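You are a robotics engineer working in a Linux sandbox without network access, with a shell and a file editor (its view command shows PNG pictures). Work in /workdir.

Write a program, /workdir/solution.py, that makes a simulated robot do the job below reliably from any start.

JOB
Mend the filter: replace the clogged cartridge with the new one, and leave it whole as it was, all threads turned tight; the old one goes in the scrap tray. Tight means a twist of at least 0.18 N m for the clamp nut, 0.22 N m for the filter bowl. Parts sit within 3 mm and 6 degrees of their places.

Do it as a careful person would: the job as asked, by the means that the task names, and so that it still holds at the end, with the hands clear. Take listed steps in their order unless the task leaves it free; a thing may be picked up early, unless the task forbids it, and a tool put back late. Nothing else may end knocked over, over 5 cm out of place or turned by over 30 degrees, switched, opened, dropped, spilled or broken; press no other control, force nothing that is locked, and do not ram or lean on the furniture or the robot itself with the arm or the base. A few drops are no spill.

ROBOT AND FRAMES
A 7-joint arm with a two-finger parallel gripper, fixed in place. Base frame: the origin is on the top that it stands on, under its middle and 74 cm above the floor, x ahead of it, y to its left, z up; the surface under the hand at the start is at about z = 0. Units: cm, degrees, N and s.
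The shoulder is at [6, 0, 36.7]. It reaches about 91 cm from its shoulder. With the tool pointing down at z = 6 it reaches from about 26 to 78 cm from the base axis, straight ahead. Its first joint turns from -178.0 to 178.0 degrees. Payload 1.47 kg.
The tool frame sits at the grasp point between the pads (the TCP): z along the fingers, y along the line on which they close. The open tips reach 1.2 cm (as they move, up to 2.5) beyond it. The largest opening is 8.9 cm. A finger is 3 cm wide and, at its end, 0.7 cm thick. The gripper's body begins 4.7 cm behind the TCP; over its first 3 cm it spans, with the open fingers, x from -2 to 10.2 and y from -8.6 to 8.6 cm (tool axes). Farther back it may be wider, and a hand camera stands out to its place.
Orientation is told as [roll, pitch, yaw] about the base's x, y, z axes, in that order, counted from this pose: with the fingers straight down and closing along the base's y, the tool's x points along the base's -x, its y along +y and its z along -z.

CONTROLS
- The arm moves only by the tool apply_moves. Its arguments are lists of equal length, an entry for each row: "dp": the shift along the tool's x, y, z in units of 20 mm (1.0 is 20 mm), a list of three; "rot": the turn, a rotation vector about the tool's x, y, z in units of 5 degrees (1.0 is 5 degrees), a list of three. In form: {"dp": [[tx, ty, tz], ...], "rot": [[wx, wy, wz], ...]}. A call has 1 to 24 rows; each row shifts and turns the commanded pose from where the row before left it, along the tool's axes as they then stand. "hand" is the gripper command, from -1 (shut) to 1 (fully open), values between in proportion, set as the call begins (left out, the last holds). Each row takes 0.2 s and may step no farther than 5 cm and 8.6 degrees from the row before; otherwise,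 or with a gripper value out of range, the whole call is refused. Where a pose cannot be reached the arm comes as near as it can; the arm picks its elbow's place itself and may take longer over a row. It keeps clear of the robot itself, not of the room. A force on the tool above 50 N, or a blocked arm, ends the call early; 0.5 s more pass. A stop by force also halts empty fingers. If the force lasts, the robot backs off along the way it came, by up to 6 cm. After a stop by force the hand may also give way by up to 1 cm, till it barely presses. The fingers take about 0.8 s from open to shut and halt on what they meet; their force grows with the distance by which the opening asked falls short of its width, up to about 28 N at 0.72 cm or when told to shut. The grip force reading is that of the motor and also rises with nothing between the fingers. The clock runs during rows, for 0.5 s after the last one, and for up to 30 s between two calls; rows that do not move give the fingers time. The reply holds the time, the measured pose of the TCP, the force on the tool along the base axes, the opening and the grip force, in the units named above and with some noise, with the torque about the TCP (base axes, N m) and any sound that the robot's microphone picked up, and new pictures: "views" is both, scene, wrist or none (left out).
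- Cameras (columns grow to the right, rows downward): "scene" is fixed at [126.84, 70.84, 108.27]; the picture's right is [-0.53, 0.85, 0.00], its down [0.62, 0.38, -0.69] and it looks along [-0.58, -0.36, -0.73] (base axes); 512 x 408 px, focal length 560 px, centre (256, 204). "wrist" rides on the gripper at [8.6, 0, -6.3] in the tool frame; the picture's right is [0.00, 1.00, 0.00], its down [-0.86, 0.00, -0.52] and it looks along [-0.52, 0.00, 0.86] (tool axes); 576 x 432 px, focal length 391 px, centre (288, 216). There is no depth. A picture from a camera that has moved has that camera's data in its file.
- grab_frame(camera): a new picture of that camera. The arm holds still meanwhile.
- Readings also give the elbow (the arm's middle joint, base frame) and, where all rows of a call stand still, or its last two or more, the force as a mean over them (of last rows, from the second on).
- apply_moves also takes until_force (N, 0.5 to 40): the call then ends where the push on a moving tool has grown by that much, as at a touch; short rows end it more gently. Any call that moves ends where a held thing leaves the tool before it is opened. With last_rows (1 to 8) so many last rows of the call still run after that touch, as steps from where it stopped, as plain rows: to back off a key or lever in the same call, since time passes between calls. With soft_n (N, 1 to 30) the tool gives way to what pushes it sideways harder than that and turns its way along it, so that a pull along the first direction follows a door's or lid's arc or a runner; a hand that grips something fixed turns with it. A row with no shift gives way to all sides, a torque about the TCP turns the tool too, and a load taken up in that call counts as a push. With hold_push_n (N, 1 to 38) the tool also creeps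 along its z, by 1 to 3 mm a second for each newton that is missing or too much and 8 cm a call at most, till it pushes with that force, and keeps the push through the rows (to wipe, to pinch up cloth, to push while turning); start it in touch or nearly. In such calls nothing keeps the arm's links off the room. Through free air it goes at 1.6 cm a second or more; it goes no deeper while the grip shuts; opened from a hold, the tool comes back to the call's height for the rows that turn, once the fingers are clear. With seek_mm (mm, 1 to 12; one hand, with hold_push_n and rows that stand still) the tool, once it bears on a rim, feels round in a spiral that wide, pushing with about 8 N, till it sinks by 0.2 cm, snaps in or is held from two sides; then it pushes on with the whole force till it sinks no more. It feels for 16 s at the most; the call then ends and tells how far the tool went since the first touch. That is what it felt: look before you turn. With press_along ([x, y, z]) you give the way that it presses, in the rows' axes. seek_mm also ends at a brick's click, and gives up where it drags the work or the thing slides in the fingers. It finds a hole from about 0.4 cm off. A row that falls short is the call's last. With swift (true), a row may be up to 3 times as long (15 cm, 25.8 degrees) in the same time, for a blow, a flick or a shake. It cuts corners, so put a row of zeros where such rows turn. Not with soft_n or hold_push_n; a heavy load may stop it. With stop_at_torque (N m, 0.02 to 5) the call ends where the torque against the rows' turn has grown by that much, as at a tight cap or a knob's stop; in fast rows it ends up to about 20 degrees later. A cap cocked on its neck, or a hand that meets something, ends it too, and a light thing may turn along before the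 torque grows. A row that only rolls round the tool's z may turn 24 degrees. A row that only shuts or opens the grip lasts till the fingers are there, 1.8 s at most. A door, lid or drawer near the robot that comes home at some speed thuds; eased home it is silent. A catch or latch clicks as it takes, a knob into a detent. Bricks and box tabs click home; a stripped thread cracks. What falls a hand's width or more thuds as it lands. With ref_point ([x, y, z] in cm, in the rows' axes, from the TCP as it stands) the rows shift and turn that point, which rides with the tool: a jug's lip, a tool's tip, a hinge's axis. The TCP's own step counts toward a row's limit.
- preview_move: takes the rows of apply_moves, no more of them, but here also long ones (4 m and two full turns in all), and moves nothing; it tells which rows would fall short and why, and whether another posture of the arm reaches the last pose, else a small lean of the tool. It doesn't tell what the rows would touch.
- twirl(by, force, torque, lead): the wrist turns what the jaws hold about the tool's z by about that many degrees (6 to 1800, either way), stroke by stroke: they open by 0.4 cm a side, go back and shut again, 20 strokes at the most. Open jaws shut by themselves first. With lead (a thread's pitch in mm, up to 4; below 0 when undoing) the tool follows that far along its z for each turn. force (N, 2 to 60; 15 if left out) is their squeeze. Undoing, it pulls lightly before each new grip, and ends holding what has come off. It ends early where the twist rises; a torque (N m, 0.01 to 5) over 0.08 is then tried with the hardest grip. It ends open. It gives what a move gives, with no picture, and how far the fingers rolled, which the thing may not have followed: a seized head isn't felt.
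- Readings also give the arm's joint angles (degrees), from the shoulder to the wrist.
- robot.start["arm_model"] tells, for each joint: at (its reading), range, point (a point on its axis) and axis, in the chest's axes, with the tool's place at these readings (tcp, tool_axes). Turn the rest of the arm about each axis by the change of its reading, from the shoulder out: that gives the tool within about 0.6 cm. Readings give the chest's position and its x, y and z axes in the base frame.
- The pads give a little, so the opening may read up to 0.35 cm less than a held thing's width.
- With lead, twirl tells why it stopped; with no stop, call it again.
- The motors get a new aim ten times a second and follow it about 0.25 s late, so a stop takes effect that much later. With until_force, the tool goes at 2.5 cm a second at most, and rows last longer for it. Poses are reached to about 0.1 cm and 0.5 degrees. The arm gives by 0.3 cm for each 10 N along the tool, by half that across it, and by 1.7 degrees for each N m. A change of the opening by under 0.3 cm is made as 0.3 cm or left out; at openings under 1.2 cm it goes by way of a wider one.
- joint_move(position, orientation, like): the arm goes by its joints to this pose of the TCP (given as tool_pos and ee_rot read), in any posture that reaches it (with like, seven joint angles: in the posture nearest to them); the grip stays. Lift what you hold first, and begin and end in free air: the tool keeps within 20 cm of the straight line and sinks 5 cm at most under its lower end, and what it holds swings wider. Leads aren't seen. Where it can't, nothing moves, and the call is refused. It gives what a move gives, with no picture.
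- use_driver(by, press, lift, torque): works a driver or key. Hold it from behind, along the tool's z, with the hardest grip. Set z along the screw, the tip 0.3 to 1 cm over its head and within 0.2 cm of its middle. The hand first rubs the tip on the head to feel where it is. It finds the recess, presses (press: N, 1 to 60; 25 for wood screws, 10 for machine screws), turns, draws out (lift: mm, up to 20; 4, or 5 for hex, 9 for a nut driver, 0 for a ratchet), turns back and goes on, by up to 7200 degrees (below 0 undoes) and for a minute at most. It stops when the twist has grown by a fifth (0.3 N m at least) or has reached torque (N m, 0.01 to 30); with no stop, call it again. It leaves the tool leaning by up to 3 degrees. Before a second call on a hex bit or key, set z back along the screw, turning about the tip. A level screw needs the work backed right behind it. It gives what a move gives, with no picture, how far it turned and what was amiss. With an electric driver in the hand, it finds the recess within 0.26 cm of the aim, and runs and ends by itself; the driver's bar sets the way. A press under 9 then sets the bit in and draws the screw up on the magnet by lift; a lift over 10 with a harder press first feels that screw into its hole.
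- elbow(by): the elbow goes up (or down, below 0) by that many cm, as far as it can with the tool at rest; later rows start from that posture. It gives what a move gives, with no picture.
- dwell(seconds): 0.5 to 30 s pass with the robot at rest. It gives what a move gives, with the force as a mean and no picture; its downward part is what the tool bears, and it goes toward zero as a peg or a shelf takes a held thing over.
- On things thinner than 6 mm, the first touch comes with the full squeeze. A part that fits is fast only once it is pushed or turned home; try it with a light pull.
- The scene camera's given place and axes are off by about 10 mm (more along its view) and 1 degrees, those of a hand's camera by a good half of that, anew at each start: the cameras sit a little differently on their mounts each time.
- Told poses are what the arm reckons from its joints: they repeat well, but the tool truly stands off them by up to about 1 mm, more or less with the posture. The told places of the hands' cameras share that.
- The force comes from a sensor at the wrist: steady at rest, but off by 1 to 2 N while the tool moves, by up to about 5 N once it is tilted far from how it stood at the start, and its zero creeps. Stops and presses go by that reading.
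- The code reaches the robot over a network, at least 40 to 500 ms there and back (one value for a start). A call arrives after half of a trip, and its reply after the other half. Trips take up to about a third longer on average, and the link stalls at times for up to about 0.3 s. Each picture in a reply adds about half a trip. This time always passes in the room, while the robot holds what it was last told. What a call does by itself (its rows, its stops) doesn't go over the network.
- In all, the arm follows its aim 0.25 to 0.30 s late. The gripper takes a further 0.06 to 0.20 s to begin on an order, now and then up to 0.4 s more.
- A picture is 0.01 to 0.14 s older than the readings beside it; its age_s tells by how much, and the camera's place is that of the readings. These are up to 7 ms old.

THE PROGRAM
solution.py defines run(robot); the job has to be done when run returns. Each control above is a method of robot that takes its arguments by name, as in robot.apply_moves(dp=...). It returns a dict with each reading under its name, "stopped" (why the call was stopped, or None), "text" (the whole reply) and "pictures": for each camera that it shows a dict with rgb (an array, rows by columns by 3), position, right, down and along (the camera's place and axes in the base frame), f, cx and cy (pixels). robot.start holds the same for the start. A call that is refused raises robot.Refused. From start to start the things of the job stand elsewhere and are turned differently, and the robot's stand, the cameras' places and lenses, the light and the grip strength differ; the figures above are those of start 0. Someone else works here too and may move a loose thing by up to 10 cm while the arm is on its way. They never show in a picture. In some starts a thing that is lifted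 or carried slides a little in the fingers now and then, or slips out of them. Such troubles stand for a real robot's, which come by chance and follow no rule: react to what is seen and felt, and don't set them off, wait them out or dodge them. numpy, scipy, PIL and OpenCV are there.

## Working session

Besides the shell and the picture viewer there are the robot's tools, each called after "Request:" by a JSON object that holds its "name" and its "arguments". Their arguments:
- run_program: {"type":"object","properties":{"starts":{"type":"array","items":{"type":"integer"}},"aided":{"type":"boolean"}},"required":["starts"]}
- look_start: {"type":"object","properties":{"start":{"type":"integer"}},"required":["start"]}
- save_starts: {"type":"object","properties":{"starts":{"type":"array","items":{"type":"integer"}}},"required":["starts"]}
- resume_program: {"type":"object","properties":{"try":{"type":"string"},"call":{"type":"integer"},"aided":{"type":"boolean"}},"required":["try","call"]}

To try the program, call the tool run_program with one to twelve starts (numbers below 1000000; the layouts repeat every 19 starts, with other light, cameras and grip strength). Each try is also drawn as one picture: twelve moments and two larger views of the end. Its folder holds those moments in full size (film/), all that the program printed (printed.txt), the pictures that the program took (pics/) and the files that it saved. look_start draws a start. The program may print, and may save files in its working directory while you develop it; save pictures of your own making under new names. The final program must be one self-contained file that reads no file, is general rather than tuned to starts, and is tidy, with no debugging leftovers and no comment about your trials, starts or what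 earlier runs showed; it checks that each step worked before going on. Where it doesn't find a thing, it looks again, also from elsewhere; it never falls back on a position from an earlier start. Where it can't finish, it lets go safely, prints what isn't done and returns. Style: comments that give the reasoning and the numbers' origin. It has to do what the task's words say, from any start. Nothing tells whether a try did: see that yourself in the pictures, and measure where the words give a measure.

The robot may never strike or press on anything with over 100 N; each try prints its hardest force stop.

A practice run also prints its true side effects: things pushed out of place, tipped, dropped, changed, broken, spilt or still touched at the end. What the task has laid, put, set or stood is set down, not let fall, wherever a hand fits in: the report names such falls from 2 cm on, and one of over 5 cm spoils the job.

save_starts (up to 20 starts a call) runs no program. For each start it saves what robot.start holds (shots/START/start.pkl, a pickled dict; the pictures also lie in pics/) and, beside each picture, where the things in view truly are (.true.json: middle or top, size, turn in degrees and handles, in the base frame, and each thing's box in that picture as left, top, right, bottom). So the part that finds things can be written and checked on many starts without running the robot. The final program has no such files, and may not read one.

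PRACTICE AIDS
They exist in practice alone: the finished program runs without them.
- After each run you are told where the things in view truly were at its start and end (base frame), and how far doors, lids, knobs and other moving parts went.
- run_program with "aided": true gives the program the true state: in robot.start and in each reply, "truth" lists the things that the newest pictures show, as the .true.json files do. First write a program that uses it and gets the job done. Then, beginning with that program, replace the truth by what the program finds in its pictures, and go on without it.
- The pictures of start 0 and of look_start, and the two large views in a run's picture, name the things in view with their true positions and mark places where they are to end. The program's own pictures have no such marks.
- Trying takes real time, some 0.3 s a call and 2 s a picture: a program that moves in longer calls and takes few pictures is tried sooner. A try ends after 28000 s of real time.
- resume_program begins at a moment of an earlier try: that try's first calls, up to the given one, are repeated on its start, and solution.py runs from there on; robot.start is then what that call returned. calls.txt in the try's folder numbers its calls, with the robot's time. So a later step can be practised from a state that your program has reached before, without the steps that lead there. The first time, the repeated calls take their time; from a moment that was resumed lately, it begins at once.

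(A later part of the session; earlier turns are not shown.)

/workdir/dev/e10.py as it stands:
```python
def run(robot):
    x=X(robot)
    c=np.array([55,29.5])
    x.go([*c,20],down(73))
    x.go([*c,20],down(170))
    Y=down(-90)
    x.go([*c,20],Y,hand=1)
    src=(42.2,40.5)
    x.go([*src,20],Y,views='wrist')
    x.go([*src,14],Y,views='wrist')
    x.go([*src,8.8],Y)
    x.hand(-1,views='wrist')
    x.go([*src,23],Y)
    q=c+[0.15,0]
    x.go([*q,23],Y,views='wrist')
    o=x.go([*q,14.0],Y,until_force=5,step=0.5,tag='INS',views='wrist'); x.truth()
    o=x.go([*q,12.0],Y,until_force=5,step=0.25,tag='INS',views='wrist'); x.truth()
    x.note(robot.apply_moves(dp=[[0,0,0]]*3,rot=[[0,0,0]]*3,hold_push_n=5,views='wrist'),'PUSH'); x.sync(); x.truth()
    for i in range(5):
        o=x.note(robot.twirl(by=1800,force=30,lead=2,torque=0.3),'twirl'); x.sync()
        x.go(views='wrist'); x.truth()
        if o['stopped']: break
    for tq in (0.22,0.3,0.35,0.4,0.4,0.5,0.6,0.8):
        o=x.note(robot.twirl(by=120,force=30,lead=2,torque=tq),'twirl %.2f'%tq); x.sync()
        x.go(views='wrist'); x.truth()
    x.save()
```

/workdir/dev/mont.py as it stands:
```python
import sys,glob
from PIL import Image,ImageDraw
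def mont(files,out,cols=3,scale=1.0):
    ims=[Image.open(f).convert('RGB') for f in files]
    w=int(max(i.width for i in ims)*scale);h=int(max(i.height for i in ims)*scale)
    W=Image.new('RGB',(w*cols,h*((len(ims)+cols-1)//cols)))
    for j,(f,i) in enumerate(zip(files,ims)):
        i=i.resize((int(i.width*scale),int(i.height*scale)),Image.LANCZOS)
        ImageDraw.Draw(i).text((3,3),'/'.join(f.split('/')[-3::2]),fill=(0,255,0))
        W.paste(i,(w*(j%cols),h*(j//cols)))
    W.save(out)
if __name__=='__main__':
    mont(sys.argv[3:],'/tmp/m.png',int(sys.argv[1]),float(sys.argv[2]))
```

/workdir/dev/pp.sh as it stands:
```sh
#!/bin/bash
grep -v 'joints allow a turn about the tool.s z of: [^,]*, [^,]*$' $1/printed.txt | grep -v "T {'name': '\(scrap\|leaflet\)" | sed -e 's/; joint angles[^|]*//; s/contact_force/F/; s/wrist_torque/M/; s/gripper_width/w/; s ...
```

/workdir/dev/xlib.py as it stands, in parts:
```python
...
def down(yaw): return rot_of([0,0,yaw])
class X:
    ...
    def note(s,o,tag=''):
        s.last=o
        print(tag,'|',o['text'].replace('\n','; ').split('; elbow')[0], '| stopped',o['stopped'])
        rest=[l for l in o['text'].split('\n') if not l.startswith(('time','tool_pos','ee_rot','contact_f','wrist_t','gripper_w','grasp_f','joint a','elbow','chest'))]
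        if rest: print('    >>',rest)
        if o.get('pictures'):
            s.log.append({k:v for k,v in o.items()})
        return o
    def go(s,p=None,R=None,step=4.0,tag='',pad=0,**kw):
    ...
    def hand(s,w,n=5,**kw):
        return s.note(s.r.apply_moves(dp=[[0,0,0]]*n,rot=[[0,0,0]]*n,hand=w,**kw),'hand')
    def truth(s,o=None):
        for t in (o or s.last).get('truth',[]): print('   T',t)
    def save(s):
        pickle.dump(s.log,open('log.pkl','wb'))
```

View /tmp/m.png

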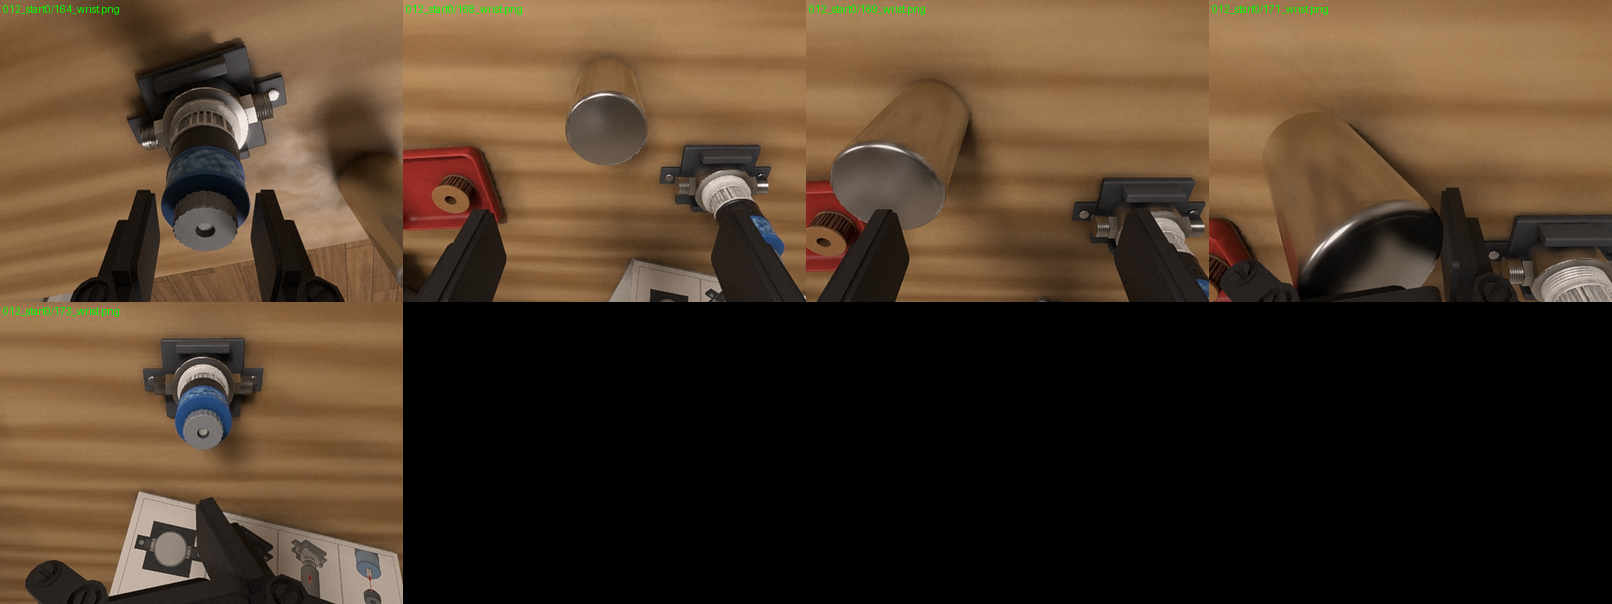

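```bash
cd /workdir; python3 - <<'EOF'
s=open('dev/e10.py').read()
s=s.replace("""    x.go([*src,20],Y,views='wrist')
    x.go([*src,14],Y,views='wrist')
""","""    for z in (20,18,16,14,13,13):
        o=x.go([*src,z],Y,views='wrist')
        t=[t for t in o['truth'] if t['name']=='filter bowl'][0]; print('Z',z,t); src=t['centre'][:2]
""")
open('dev/e10.py','w').write(s)
EOF
cat dev/xlib.py dev/e10.py > solution.py
```

```text
(no output)
```

Request:
{"name": "resume_program", "arguments": {"try": "008_start0", "call": 131, "aided": true}}

```text
start 0: the program ran to its end; ended at 756 s after 34 calls; force stops 0; side effects: none; picture: runs/013_start0/film.png
truly, at the start (base frame, cm): new cartridge middle [73.0, 33.3, 1.2], turned 83.0 degrees; filter bowl middle [55.0, 29.5, 8.4], turned 180.0 degrees; scrap top [21.7, 28.1, 0.4], turned -176.0 degrees; scrap tray middle [21.7, 28.1, 1.1], turned -176.0 degrees
truly, at the end (base frame, cm): new cartridge middle [55.1, 29.5, 5.5], turned 82.0 degrees; carbon cartridge middle [55.0, 29.6, 7.8], turned 179.0 degrees; mineral cartridge middle [55.0, 29.6, 10.1], turned -175.0 degrees; clamp nut middle [55.0, 29.5, 12.0], turned -64.0 degrees; clogged cartridge middle [24.1, 27.9, 1.6], turned 180.0 degrees; scrap top [21.8, 28.1, 0.4], turned -177.0 degrees; leaflet middle [63.1, -1.5, 13.3], turned 162.0 degrees; scrap tray middle [21.8, 28.1, 1.1], turned -177.0 degrees
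cartridge', 'centre': [24.1, 27.9, 1.6], 'size': [4.2, 4.2, 2.3], 'yaw': 180.0, 'tilt': 0, 'foot_top_z': [0.4, 2.7]}
   T {'name': 'scrap', 'top': [21.8, 28.1, 0.4], 'size': [12.4, 10.4], 'yaw': -177.0}
   T {'name': 'leaflet', 'centre': [63.1, -1.5, 13.3], 'size': [42.0, 19.3, 26.5], 'yaw': 162.0, 'tilt': 0, 'foot_top_z': [0.0, 26.5]}
   T {'name': 'scrap tray', 'centre': [21.8, 28.1, 1.1], 'size': [13.0, 11.0, 2.2], 'yaw': -177.0, 'tilt': 0, 'foot_top_z': [0.0, 2.2]}
twirl 0.80 | time: 754.5; tool_pos: [55.03, 29.36, 18.3]; ee_rot: [-0.2, 0.2, -160.2]; contact_force: [0.1, 0.0, 0.1]; mean force: [0.19, 0.15, 0.06]; wrist_torque: [0.01, 0.03, 0.0]; gripper_width: 0.0; grasp_force: 21.0; joint angles: [30.5, 28.8, 0.4, 102.8, 0.0, 48.2, 11.0] | stopped the jaws are shut, and hold nothing
    >> ['mean force: [0.19, 0.15, 0.06]', 'fingers rolled: 0.0', 'strokes: 0', 'stopped: the jaws are shut, and hold nothing']
 | time: 755.4; tool_pos: [55.03, 29.36, 18.3]; ee_rot: [-0.2, 0.2, -160.2]; contact_force: [0.1, 0.3, 0.2]; mean force: [0.17, 0.14, 0.08]; wrist_torque: [-0.03, 0.03, 0.0]; gripper_width: 0.0; grasp_force: 20.5; joint angles: [30.5, 28.8, 0.4, 102.8, 0.0, 48.2, 11.0] | stopped None
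    >> ['mean force: [0.17, 0.14, 0.08]', "joints allow a turn about the tool's z of: [200.0, -220.0]"]
   T {'name': 'new cartridge', 'centre': [55.1, 29.5, 5.5], 'size': [4.2, 4.2, 2.3], 'yaw': 82.0, 'tilt': 0, 'foot_top_z': [4.4, 6.7]}
   T {'name': 'carbon cartridge', 'centre': [55.0, 29.6, 7.8], 'size': [4.2, 4.2, 2.3], 'yaw': 179.0, 'tilt': 0, 'foot_top_z': [6.7, 9.0]}
   T {'name': 'mineral cartridge', 'centre': [55.0, 29.6, 10.1], 'size': [4.2, 4.2, 2.3], 'yaw': -175.0, 'tilt': 0, 'foot_top_z': [9.0, 11.3]}
   T {'name': 'clamp nut', 'centre': [55.0, 29.5, 12.0], 'size': [2.8, 2.8, 1.4], 'yaw': -64.0, 'tilt': 0, 'foot_top_z': [11.3, 12.7]}
   T {'name': 'filter bowl', 'centre': [34.2, 20.5, 2.9], 'size': [5.8, 5.8, 9.9], 'yaw': 116.0, 'tilt': 90, 'foot_top_z': [-0.8, 6.6]}
   T {'name': 'clogged cartridge', 'centre': [24.1, 27.9, 1.6], 'size': [4.2, 4.2, 2.3], 'yaw': 180.0, 'tilt': 0, 'foot_top_z': [0.4, 2.7]}
   T {'name': 'scrap', 'top': [21.8, 28.1, 0.4], 'size': [12.4, 10.4], 'yaw': -177.0}
   T {'name': 'leaflet', 'centre': [63.1, -1.5, 13.3], 'size': [42.0, 19.3, 26.5], 'yaw': 162.0, 'tilt': 0, 'foot_top_z': [0.0, 26.5]}
   T {'name': 'scrap tray', 'centre': [21.8, 28.1, 1.1], 'size': [13.0, 11.0, 2.2], 'yaw': -177.0, 'tilt': 0, 'foot_top_z': [0.0, 2.2]}
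```

```bash
cd /workdir; dev/pp.sh runs/013_start0 | grep -v "cartr\|nut\|^ | time" | cut -c1-260 | sed 's/; F: .*gf/ gf/; s/.mean force: [^]]*]., //; s/the twist at the wrist rose to the torque asked for/TORQUE/g; s/: the force on the tool ch.*//'
```

```text
Z 20 {'name': 'filter bowl', 'centre': [42.2, 40.5, 5.0], 'yaw': 47.0, 'tilt': 0, 'foot_top_z': [0.0, 9.9]}
Z 18 {'name': 'filter bowl', 'centre': [42.2, 40.5, 5.0], 'yaw': 47.0, 'tilt': 0, 'foot_top_z': [0.0, 9.9]}
Z 16 {'name': 'filter bowl', 'centre': [36.7, 40.3, 5.0], 'yaw': 47.0, 'tilt': 0, 'foot_top_z': [0.0, 9.9]}
Z 14 {'name': 'filter bowl', 'centre': [36.0, 40.2, 5.0], 'yaw': 46.0, 'tilt': 0, 'foot_top_z': [0.0, 9.9]}
Z 13 {'name': 'filter bowl', 'centre': [36.0, 40.2, 5.0], 'yaw': 46.0, 'tilt': 0, 'foot_top_z': [0.0, 9.9]}
Z 13 {'name': 'filter bowl', 'centre': [36.0, 40.2, 5.0], 'yaw': 46.0, 'tilt': 0, 'foot_top_z': [0.0, 9.9]}
hand | time: 698.2; p: [35.99, 40.23, 8.79]; ee_rot: [-0.1, -0.1, -90.1] gf: 27.1
INS | time: 704.3; p: [55.15, 29.52, 19.25]; ee_rot: [-0.1, 0.2, -90.1] gf: 26.9| stopped stopped in row 10
    >> [, "stopped in row 10
   T {'name': 'filter bowl', 'centre': [54.7, 33.2, 14.6], 'yaw': 36.0, 'tilt': 54, 'foot_top_z': [8.4, 20.8]}
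INS | time: 705.8; p: [55.17, 29.55, 19.21]; ee_rot: [0.0, 0.2, -90.1] gf: 26.8| stopped stopped in row 4
    >> [, "stopped in row 4
   T {'name': 'filter bowl', 'centre': [54.7, 33.2, 14.6], 'yaw': 36.0, 'tilt': 54, 'foot_top_z': [8.4, 20.8]}
PUSH | time: 707.1; p: [55.13, 29.68, 19.08]; ee_rot: [0.0, 0.5, -90.0] gf: 26.6
   T {'name': 'filter bowl', 'centre': [54.7, 33.3, 14.5], 'yaw': 36.0, 'tilt': 55, 'foot_top_z': [8.3, 20.7]}
twirl | time: 729.5; p: [55.03, 29.36, 18.3]; ee_rot: [-0.2, 0.2, -160.2] gf: 20.5| stopped the grip shut on nothing
    >> ['fingers rolled: 250.0', 'strokes: 2', 'stopped: the grip shut on nothing']
   T {'name': 'filter bowl', 'centre': [34.2, 20.5, 2.9], 'yaw': 116.0, 'tilt': 90, 'foot_top_z': [-0.8, 6.6]}
twirl 0.22 | time: 732.6; p: [55.03, 29.36, 18.3]; ee_rot: [-0.2, 0.2, -160.2] gf: 20.6| stopped the jaws are shut, and hold nothing
    >> ['fingers rolled: 0.0', 'strokes: 0', 'stopped: the jaws are shut, and hold nothing']
   T {'name': 'filter bowl', 'centre': [34.2, 20.5, 2.9], 'yaw': 116.0, 'tilt': 90, 'foot_top_z': [-0.8, 6.6]}
twirl 0.30 | time: 735.7; p: [55.03, 29.36, 18.3]; ee_rot: [-0.2, 0.2, -160.2] gf: 20.7| stopped the jaws are shut, and hold nothing
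    >> ['fingers rolled: 0.0', 'strokes: 0', 'stopped: the jaws are shut, and hold nothing']
   T {'name': 'filter bowl', 'centre': [34.2, 20.5, 2.9], 'yaw': 116.0, 'tilt': 90, 'foot_top_z': [-0.8, 6.6]}
twirl 0.35 | time: 738.9; p: [55.03, 29.36, 18.3]; ee_rot: [-0.2, 0.2, -160.2] gf: 20.9| stopped the jaws are shut, and hold nothing
    >> ['fingers rolled: 0.0', 'strokes: 0', 'stopped: the jaws are shut, and hold nothing']
   T {'name': 'filter bowl', 'centre': [34.2, 20.5, 2.9], 'yaw': 116.0, 'tilt': 90, 'foot_top_z': [-0.8, 6.6]}
twirl 0.40 | time: 742.0; p: [55.03, 29.36, 18.3]; ee_rot: [-0.2, 0.2, -160.2] gf: 20.6| stopped the jaws are shut, and hold nothing
    >> ['fingers rolled: 0.0', 'strokes: 0', 'stopped: the jaws are shut, and hold nothing']
   T {'name': 'filter bowl', 'centre': [34.2, 20.5, 2.9], 'yaw': 116.0, 'tilt': 90, 'foot_top_z': [-0.8, 6.6]}
twirl 0.40 | time: 745.1; p: [55.03, 29.36, 18.3]; ee_rot: [-0.2, 0.2, -160.2] gf: 21.3| stopped the jaws are shut, and hold nothing
    >> ['fingers rolled: 0.0', 'strokes: 0', 'stopped: the jaws are shut, and hold nothing']
   T {'name': 'filter bowl', 'centre': [34.2, 20.5, 2.9], 'yaw': 116.0, 'tilt': 90, 'foot_top_z': [-0.8, 6.6]}
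twirl 0.50 | time: 748.3; p: [55.03, 29.36, 18.3]; ee_rot: [-0.2, 0.2, -160.2] gf: 20.8| stopped the jaws are shut, and hold nothing
    >> ['fingers rolled: 0.0', 'strokes: 0', 'stopped: the jaws are shut, and hold nothing']
   T {'name': 'filter bowl', 'centre': [34.2, 20.5, 2.9], 'yaw': 116.0, 'tilt': 90, 'foot_top_z': [-0.8, 6.6]}
twirl 0.60 | time: 751.4; p: [55.03, 29.36, 18.3]; ee_rot: [-0.2, 0.2, -160.2] gf: 20.8| stopped the jaws are shut, and hold nothing
    >> ['fingers rolled: 0.0', 'strokes: 0', 'stopped: the jaws are shut, and hold nothing']
   T {'name': 'filter bowl', 'centre': [34.2, 20.5, 2.9], 'yaw': 116.0, 'tilt': 90, 'foot_top_z': [-0.8, 6.6]}
twirl 0.80 | time: 754.5; p: [55.03, 29.36, 18.3]; ee_rot: [-0.2, 0.2, -160.2] gf: 21.0| stopped the jaws are shut, and hold nothing
    >> ['fingers rolled: 0.0', 'strokes: 0', 'stopped: the jaws are shut, and hold nothing']
   T {'name': 'filter bowl', 'centre': [34.2, 20.5, 2.9], 'yaw': 116.0, 'tilt': 90, 'foot_top_z': [-0.8, 6.6]}
```

```bash
cd /workdir; dev/pp.sh runs/013_start0 | grep -v "  T " | sed -n 14,24p | cut -c1-260;  python3 dev/mont.py 4 0.7 $(ls runs/013_start0/pics/*wrist.png | sed -n 4,11p)
```

```text
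 | time: 694.8; p: [35.94, 40.28, 12.98]; ee_rot: [-0.1, -0.1, -90.1]; F: [0.4, 0.7, 0.0]; mean force: [0.25, 0.73, 0.01]; M: [-0.08, 0.08, 0.0]; w: 8.87; gf: 0.0
Z 13 {'name': 'filter bowl', 'centre': [36.0, 40.2, 5.0], 'yaw': 46.0, 'tilt': 0, 'foot_top_z': [0.0, 9.9]}
 | time: 695.9; p: [36.03, 40.26, 8.82]; ee_rot: [-0.1, -0.1, -90.1]; F: [-0.1, 0.0, 0.0]; M: [0.01, -0.01, -0.01]; w: 8.87; gf: 0.0
hand | time: 698.2; p: [35.99, 40.23, 8.79]; ee_rot: [-0.1, -0.1, -90.1]; F: [0.0, 0.4, -0.1]; mean force: [0.06, 0.27, 0.17]; M: [-0.04, 0.0, 0.0]; w: 5.8; gf: 27.1
 | time: 699.7; p: [35.95, 40.21, 22.93]; ee_rot: [-0.1, -0.1, -90.1]; F: [0.0, 0.2, -1.1]; M: [-0.02, 0.03, 0.0]; w: 5.8; gf: 17.2
 | time: 701.6; p: [55.17, 29.49, 23.02]; ee_rot: [0.0, -0.1, -90.0]; F: [0.1, 0.5, -1.1]; M: [-0.05, 0.03, 0.0]; w: 5.8; gf: 27.4
INS | time: 704.3; p: [55.15, 29.52, 19.25]; ee_rot: [-0.1, 0.2, -90.1]; F: [0.0, 1.2, -0.2]; M: [0.02, 0.04, -0.01]; w: 5.77; gf: 26.9| stopped stopped in row 10: the force on the tool changed by as much as was asked; the commanded pose now lies on the row's 
    >> [, "stopped in row 10: the force on the tool changed by as much as was asked; the commanded pose now lies on the row's line, as far along as the tool got"]
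INS | time: 705.8; p: [55.17, 29.55, 19.21]; ee_rot: [0.0, 0.2, -90.1]; F: [0.8, 1.1, 0.3]; M: [-0.05, 0.11, 0.0]; w: 5.77; gf: 26.8| stopped stopped in row 4: the force on the tool changed by as much as was asked; the commanded pose now lies on the row's line
    >> [, "stopped in row 4: the force on the tool changed by as much as was asked; the commanded pose now lies on the row's line, as far along as the tool got"]
PUSH | time: 707.1; p: [55.13, 29.68, 19.08]; ee_rot: [0.0, 0.5, -90.0]; F: [-0.8, 1.8, 3.8]; mean force: [-0.15, 1.59, 2.67]; M: [0.1, 0.13, 0.01]; w: 5.77; gf: 26.6
```

View /tmp/m.png

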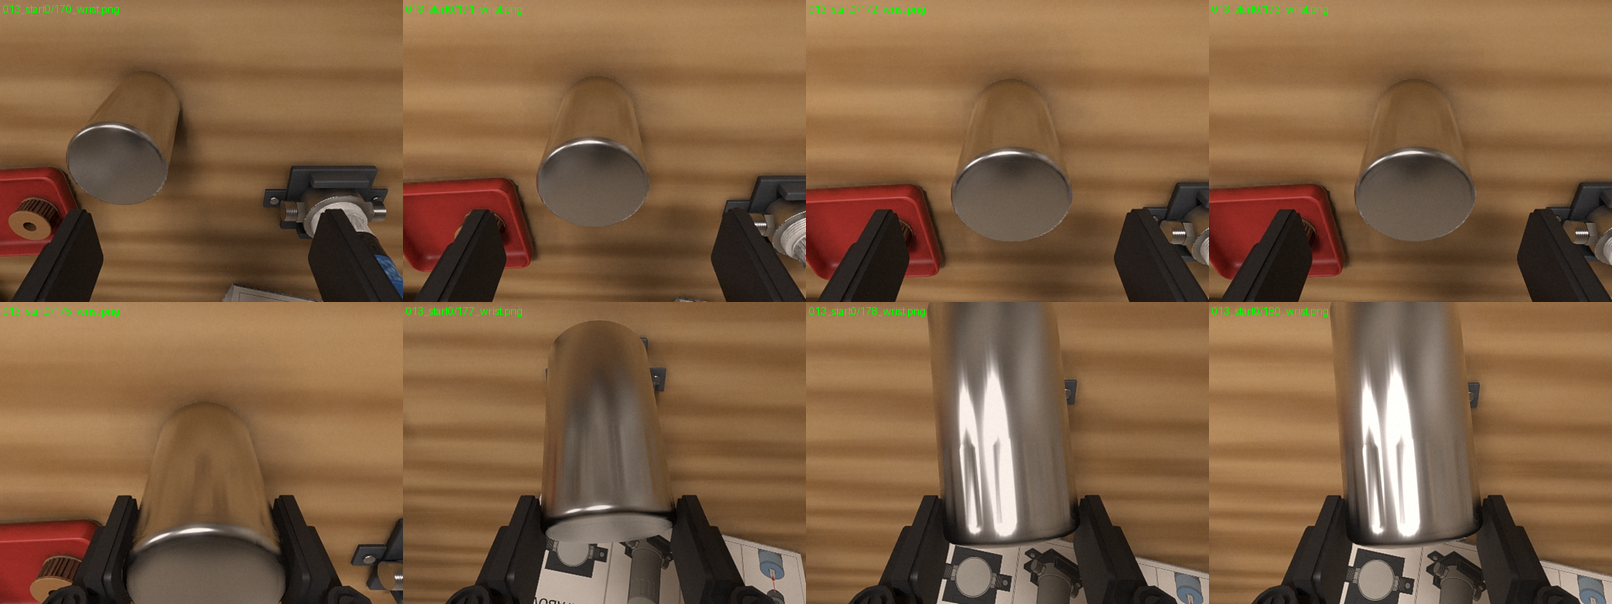

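```bash
cd /workdir; python3 - <<'EOF'
s=open('dev/e10.py').read()
s=s.replace("""    x.go([*src,8.8],Y)
    x.hand(-1,views='wrist')
    x.go([*src,23],Y)
    q=c+[0.15,0]
    x.go([*q,23],Y,views='wrist')
""","""    x.go([*src,7.6],Y)
    x.hand(-1,views='wrist')
    for z in (9,11,14,18,22,26,26,26):
        o=x.go([*src,z],Y,views='wrist')
        t=[t for t in o['truth'] if t['name']=='filter bowl'][0]; print('Z',z,o['time'],o['grasp_force'],t)
    q=c+[0.15,0]
    o=x.go([*q,26],Y,views='wrist'); x.truth()
    t=[t for t in o['truth'] if t['name']=='filter bowl'][0]
    q=q+q-t['centre'][:2]
    x.go([*q,26],Y)
""").replace("x.go([*q,14.0],Y,until","x.go([*q,15.0],Y,until").replace("x.go([*q,12.0],Y,until","x.go([*q,10.0],Y,until")
s=s.replace("    x.note(robot.apply_moves(dp=[[0,0,0]]*3","    if x.last['truth'][4]['tilt']>5: return\n    x.note(robot.apply_moves(dp=[[0,0,0]]*3")
open('dev/e10.py','w').write(s)
EOF
cat dev/xlib.py dev/e10.py > solution.py
```

```text
(no output)
```

Request:
{"name": "resume_program", "arguments": {"try": "008_start0", "call": 131, "aided": true}}

```text
start 0: the program ran to its end; ended at 900 s after 42 calls; force stops 0; side effects: none; picture: runs/014_start0/film.png
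truly, at the start (base frame, cm): new cartridge middle [73.0, 33.3, 1.2], turned 83.0 degrees; filter bowl middle [55.0, 29.5, 8.4], turned 180.0 degrees; scrap top [21.7, 28.1, 0.4], turned -176.0 degrees; scrap tray middle [21.7, 28.1, 1.1], turned -176.0 degrees
truly, at the end (base frame, cm): filter bowl middle [55.0, 29.5, 8.4], turned 49.0 degrees; clogged cartridge middle [24.1, 27.9, 1.6], turned 180.0 degrees; scrap top [21.8, 28.1, 0.4], turned -177.0 degrees; leaflet middle [63.1, -1.5, 13.3], turned 162.0 degrees; scrap tray middle [21.8, 28.1, 1.1], turned -177.0 degrees
ze': [4.2, 4.2, 2.3], 'yaw': 180.0, 'tilt': 0, 'foot_top_z': [0.4, 2.7]}
   T {'name': 'scrap', 'top': [21.8, 28.1, 0.4], 'size': [12.4, 10.4], 'yaw': -177.0}
   T {'name': 'leaflet', 'centre': [63.1, -1.5, 13.3], 'size': [42.0, 19.3, 26.5], 'yaw': 162.0, 'tilt': 0, 'foot_top_z': [0.0, 26.5]}
   T {'name': 'scrap tray', 'centre': [21.8, 28.1, 1.1], 'size': [13.0, 11.0, 2.2], 'yaw': -177.0, 'tilt': 0, 'foot_top_z': [0.0, 2.2]}
twirl 0.80 | time: 898.9; tool_pos: [55.04, 29.34, 11.28]; ee_rot: [0.0, -0.6, 78.2]; contact_force: [0.4, 0.3, -0.4]; mean force: [0.51, 0.48, -0.25]; wrist_torque: [-0.04, 0.07, -0.01]; gripper_width: 7.19; grasp_force: 0.1; joint angles: [47.1, 37.8, -18.1, 103.6, 17.7, 41.0, 121.0] | stopped the twist at the wrist rose to the torque asked for
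    >> ['mean force: [0.51, 0.48, -0.25]', 'fingers rolled: 30.0', 'strokes: 2', 'stopped: the twist at the wrist rose to the torque asked for']
 | time: 899.7; tool_pos: [55.05, 29.34, 11.28]; ee_rot: [0.0, -0.6, 78.2]; contact_force: [0.4, 0.2, 0.0]; mean force: [0.66, 0.3, -0.14]; wrist_torque: [-0.01, 0.07, -0.01]; gripper_width: 7.19; grasp_force: 0.1; joint angles: [47.1, 37.8, -18.1, 103.6, 17.7, 40.9, 121.0] | stopped None
    >> ['mean force: [0.66, 0.3, -0.14]', "joints allow a turn about the tool's z of: [80.0, -340.0]"]
   T {'name': 'new cartridge', 'centre': [55.1, 29.5, 5.5], 'size': [4.2, 4.2, 2.3], 'yaw': 82.0, 'tilt': 0, 'foot_top_z': [4.4, 6.7]}
   T {'name': 'carbon cartridge', 'centre': [55.0, 29.6, 7.8], 'size': [4.2, 4.2, 2.3], 'yaw': 179.0, 'tilt': 0, 'foot_top_z': [6.7, 9.0]}
   T {'name': 'mineral cartridge', 'centre': [55.0, 29.6, 10.1], 'size': [4.2, 4.2, 2.3], 'yaw': -175.0, 'tilt': 0, 'foot_top_z': [9.0, 11.3]}
   T {'name': 'clamp nut', 'centre': [55.0, 29.5, 12.0], 'size': [2.8, 2.8, 1.4], 'yaw': -64.0, 'tilt': 0, 'foot_top_z': [11.3, 12.7]}
   T {'name': 'filter bowl', 'centre': [55.0, 29.5, 8.4], 'size': [5.8, 5.8, 9.9], 'yaw': 49.0, 'tilt': 0, 'foot_top_z': [3.4, 13.3]}
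   T {'name': 'clogged cartridge', 'centre': [24.1, 27.9, 1.6], 'size': [4.2, 4.2, 2.3], 'yaw': 180.0, 'tilt': 0, 'foot_top_z': [0.4, 2.7]}
   T {'name': 'scrap', 'top': [21.8, 28.1, 0.4], 'size': [12.4, 10.4], 'yaw': -177.0}
   T {'name': 'leaflet', 'centre': [63.1, -1.5, 13.3], 'size': [42.0, 19.3, 26.5], 'yaw': 162.0, 'tilt': 0, 'foot_top_z': [0.0, 26.5]}
   T {'name': 'scrap tray', 'centre': [21.8, 28.1, 1.1], 'size': [13.0, 11.0, 2.2], 'yaw': -177.0, 'tilt': 0, 'foot_top_z': [0.0, 2.2]}
```

```bash
cd /workdir; dev/pp.sh runs/014_start0 | grep -v "cartr\|nut\|^ | time" | cut -c1-260 | sed 's/; F: .*gf/ gf/; s/.mean force: [^]]*]., //; s/the twist at the wrist rose to the torque asked for/TORQUE/g; s/: the force on the tool ch.*//' | tail -n +6
```

```text
Z 13 {'name': 'filter bowl', 'centre': [36.0, 40.2, 5.0], 'yaw': 46.0, 'tilt': 0, 'foot_top_z': [0.0, 9.9]}
hand | time: 697.4; p: [36.06, 40.25, 7.6]; ee_rot: [-0.1, 0.0, -90.2] gf: 27.6
Z 9 698.3 28.1 {'name': 'filter bowl', 'centre': [36.0, 40.2, 6.3], 'yaw': 46.0, 'tilt': 0, 'foot_top_z': [1.4, 11.3]}
Z 11 699.3 27.4 {'name': 'filter bowl', 'centre': [36.0, 40.2, 8.4], 'yaw': 46.0, 'tilt': 0, 'foot_top_z': [3.4, 13.3]}
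Z 14 700.2 27.8 {'name': 'filter bowl', 'centre': [36.0, 40.1, 11.3], 'yaw': 46.0, 'tilt': 0, 'foot_top_z': [6.4, 16.3]}
Z 18 701.4 27.9 {'name': 'filter bowl', 'centre': [36.0, 40.3, 15.4], 'yaw': 46.0, 'tilt': 0, 'foot_top_z': [10.4, 20.3]}
Z 22 702.3 27.3 {'name': 'filter bowl', 'centre': [36.1, 40.2, 19.3], 'yaw': 46.0, 'tilt': 0, 'foot_top_z': [14.4, 24.3]}
Z 26 703.3 27.2 {'name': 'filter bowl', 'centre': [36.0, 40.2, 23.3], 'yaw': 46.0, 'tilt': 0, 'foot_top_z': [18.4, 28.3]}
Z 26 704.2 27.7 {'name': 'filter bowl', 'centre': [36.1, 40.2, 23.4], 'yaw': 46.0, 'tilt': 0, 'foot_top_z': [18.4, 28.3]}
Z 26 705.2 27.4 {'name': 'filter bowl', 'centre': [36.1, 40.2, 23.4], 'yaw': 46.0, 'tilt': 0, 'foot_top_z': [18.4, 28.3]}
   T {'name': 'filter bowl', 'centre': [55.1, 29.5, 23.3], 'yaw': 46.0, 'tilt': 0, 'foot_top_z': [18.4, 28.3]}
INS | time: 714.0; p: [55.08, 29.61, 14.93]; ee_rot: [0.0, 0.0, -90.2] gf: 27.8
   T {'name': 'filter bowl', 'centre': [55.1, 29.6, 12.3], 'yaw': 46.0, 'tilt': 0, 'foot_top_z': [7.4, 17.3]}
INS | time: 717.8; p: [55.02, 29.5, 11.62]; ee_rot: [-0.1, -0.1, -90.2] gf: 27.7| stopped stopped in row 15
    >> [, "stopped in row 15
   T {'name': 'filter bowl', 'centre': [55.0, 29.5, 9.0], 'yaw': 46.0, 'tilt': 0, 'foot_top_z': [4.0, 13.9]}
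PUSH | time: 719.1; p: [55.02, 29.5, 11.62]; ee_rot: [-0.1, -0.1, -90.2] gf: 27.4
   T {'name': 'filter bowl', 'centre': [55.0, 29.5, 9.0], 'yaw': 46.0, 'tilt': 0, 'foot_top_z': [4.0, 13.9]}
twirl | time: 791.0; p: [55.04, 29.57, 11.23]; ee_rot: [0.0, -0.3, 149.1] gf: 0.1| stopped TORQUE
    >> ['fingers rolled: 1073.0', 'strokes: 8', 'stopped: TORQUE']
   T {'name': 'filter bowl', 'centre': [55.0, 29.5, 8.4], 'yaw': 55.0, 'tilt': 0, 'foot_top_z': [3.4, 13.3]}
twirl 0.22 | time: 804.0; p: [55.05, 29.56, 11.24]; ee_rot: [0.0, -0.3, 148.2] gf: 0.1| stopped TORQUE
    >> ['fingers rolled: 1.0', 'strokes: 2', 'stopped: TORQUE']
   T {'name': 'filter bowl', 'centre': [55.0, 29.5, 8.4], 'yaw': 53.0, 'tilt': 0, 'foot_top_z': [3.4, 13.3]}
twirl 0.30 | time: 816.9; p: [55.06, 29.55, 11.25]; ee_rot: [0.0, -0.3, 145.9] gf: 0.1| stopped TORQUE
    >> ['fingers rolled: 1.0', 'strokes: 2', 'stopped: TORQUE']
   T {'name': 'filter bowl', 'centre': [55.0, 29.5, 8.4], 'yaw': 49.0, 'tilt': 0, 'foot_top_z': [3.4, 13.3]}
twirl 0.35 | time: 829.9; p: [55.07, 29.55, 11.25]; ee_rot: [0.1, -0.4, 142.8] gf: 0.0| stopped TORQUE
    >> ['fingers rolled: 0.0', 'strokes: 2', 'stopped: TORQUE']
   T {'name': 'filter bowl', 'centre': [55.0, 29.5, 8.4], 'yaw': 48.0, 'tilt': 0, 'foot_top_z': [3.4, 13.3]}
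twirl 0.40 | time: 843.7; p: [55.05, 29.58, 11.27]; ee_rot: [0.0, -0.4, 135.2] gf: 0.0| stopped TORQUE
    >> ['fingers rolled: 1.0', 'strokes: 2', 'stopped: TORQUE']
   T {'name': 'filter bowl', 'centre': [55.0, 29.5, 8.4], 'yaw': 47.0, 'tilt': 0, 'foot_top_z': [3.4, 13.3]}
twirl 0.40 | time: 856.9; p: [55.12, 29.48, 11.3]; ee_rot: [-0.1, -0.5, 126.9] gf: 0.1| stopped TORQUE
    >> ['fingers rolled: 0.0', 'strokes: 2', 'stopped: TORQUE']
   T {'name': 'filter bowl', 'centre': [55.0, 29.5, 8.4], 'yaw': 47.0, 'tilt': 0, 'foot_top_z': [3.4, 13.3]}
twirl 0.50 | time: 870.4; p: [55.11, 29.48, 11.3]; ee_rot: [-0.1, -0.5, 121.3] gf: 0.0| stopped TORQUE
    >> ['fingers rolled: 1.0', 'strokes: 2', 'stopped: TORQUE']
   T {'name': 'filter bowl', 'centre': [55.0, 29.5, 8.4], 'yaw': 47.0, 'tilt': 0, 'foot_top_z': [3.4, 13.3]}
twirl 0.60 | time: 884.0; p: [55.07, 29.53, 11.3]; ee_rot: [-0.1, -0.6, 113.2] gf: 0.1| stopped TORQUE
    >> ['fingers rolled: 1.0', 'strokes: 2', 'stopped: TORQUE']
   T {'name': 'filter bowl', 'centre': [55.0, 29.5, 8.4], 'yaw': 46.0, 'tilt': 0, 'foot_top_z': [3.4, 13.3]}
twirl 0.80 | time: 898.9; p: [55.04, 29.34, 11.28]; ee_rot: [0.0, -0.6, 78.2] gf: 0.1| stopped TORQUE
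    >> ['fingers rolled: 30.0', 'strokes: 2', 'stopped: TORQUE']
   T {'name': 'filter bowl', 'centre': [55.0, 29.5, 8.4], 'yaw': 49.0, 'tilt': 0, 'foot_top_z': [3.4, 13.3]}
```

```bash
cd /workdir; cat > dev/s1.py <<'EOF'
def run(robot):
    x=X(robot); x.log.append(robot.start)
    T={t['name']:t for t in robot.start['truth']}
    c=np.array(T['filter bowl']['centre'])[:2]
    B=np.array([6,0.])
    def az(p): return np.degrees(np.arctan2(p[1],p[0]-6))
    st={'tw':None}
    j7=robot.start['joint angles'][6]
    tw=az(x.p)-180; st['tw']=tw+360*round((j7-tw)/360)
    def go(p,tw,**kw):
        p=np.array(p,float); a0,a1=az(x.p),az(p); r0,r1=np.hypot(*(x.p[:2]-B)),np.hypot(*(p[:2]-B))
        y0=a0-180-st['tw']; y1=a1-180-tw
        n=int(max(1,np.ceil(abs(y1-y0)/8),np.ceil((abs(a1-a0)*np.pi/180*max(r0,r1)+abs(r1-r0)+abs(p[2]-x.p[2]))/4)))
        dp=[];ro=[];P=x.p;R=x.R
        for t in np.arange(1,n+1)/n:
            a=np.radians(a0+(a1-a0)*t);r=r0+(r1-r0)*t
            Pn=np.array([6+r*np.cos(a),r*np.sin(a),x.p[2]+(p[2]-x.p[2])*t]);Rn=down(y0+(y1-y0)*t)
            dp.append((R.T@(Pn-P)/2).tolist());ro.append((Ro.from_matrix(R.T@Rn).as_rotvec(degrees=True)/5).tolist());P,R=Pn,Rn
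        dp+=[[0,0,0]]*2;ro+=[[0,0,0]]*2
        for i in range(0,len(dp),24):
            o=x.note(robot.apply_moves(dp=dp[i:i+24],rot=ro[i:i+24],**(kw if i+24>=len(dp) else {})))
        x.p,x.R=P,R; st['tw']=tw
    go([*x.p[:2],38],st['tw'])
    go([*c,36],0,views='both')
    x.note(robot.elbow(by=30),'elbow'); print(x.last['elbow'])
    for tw in (-65,-130,130,65): go([*c,36],tw,views='wrist')
    for tw,off in ((65,(0,0)),(-10,(-4,3)),(-10,(3,-4)),(-110,(0,0))):
        a=np.radians(az(c)-tw); ex=np.array([np.cos(a),np.sin(a)]);ey=np.array([ex[1],-ex[0]])
        go([*(c+off[0]*ex+off[1]*ey),19],tw,views='wrist')
    x.save()
EOF
cat dev/xlib.py dev/s1.py > solution.py
```

```text
(no output)
```

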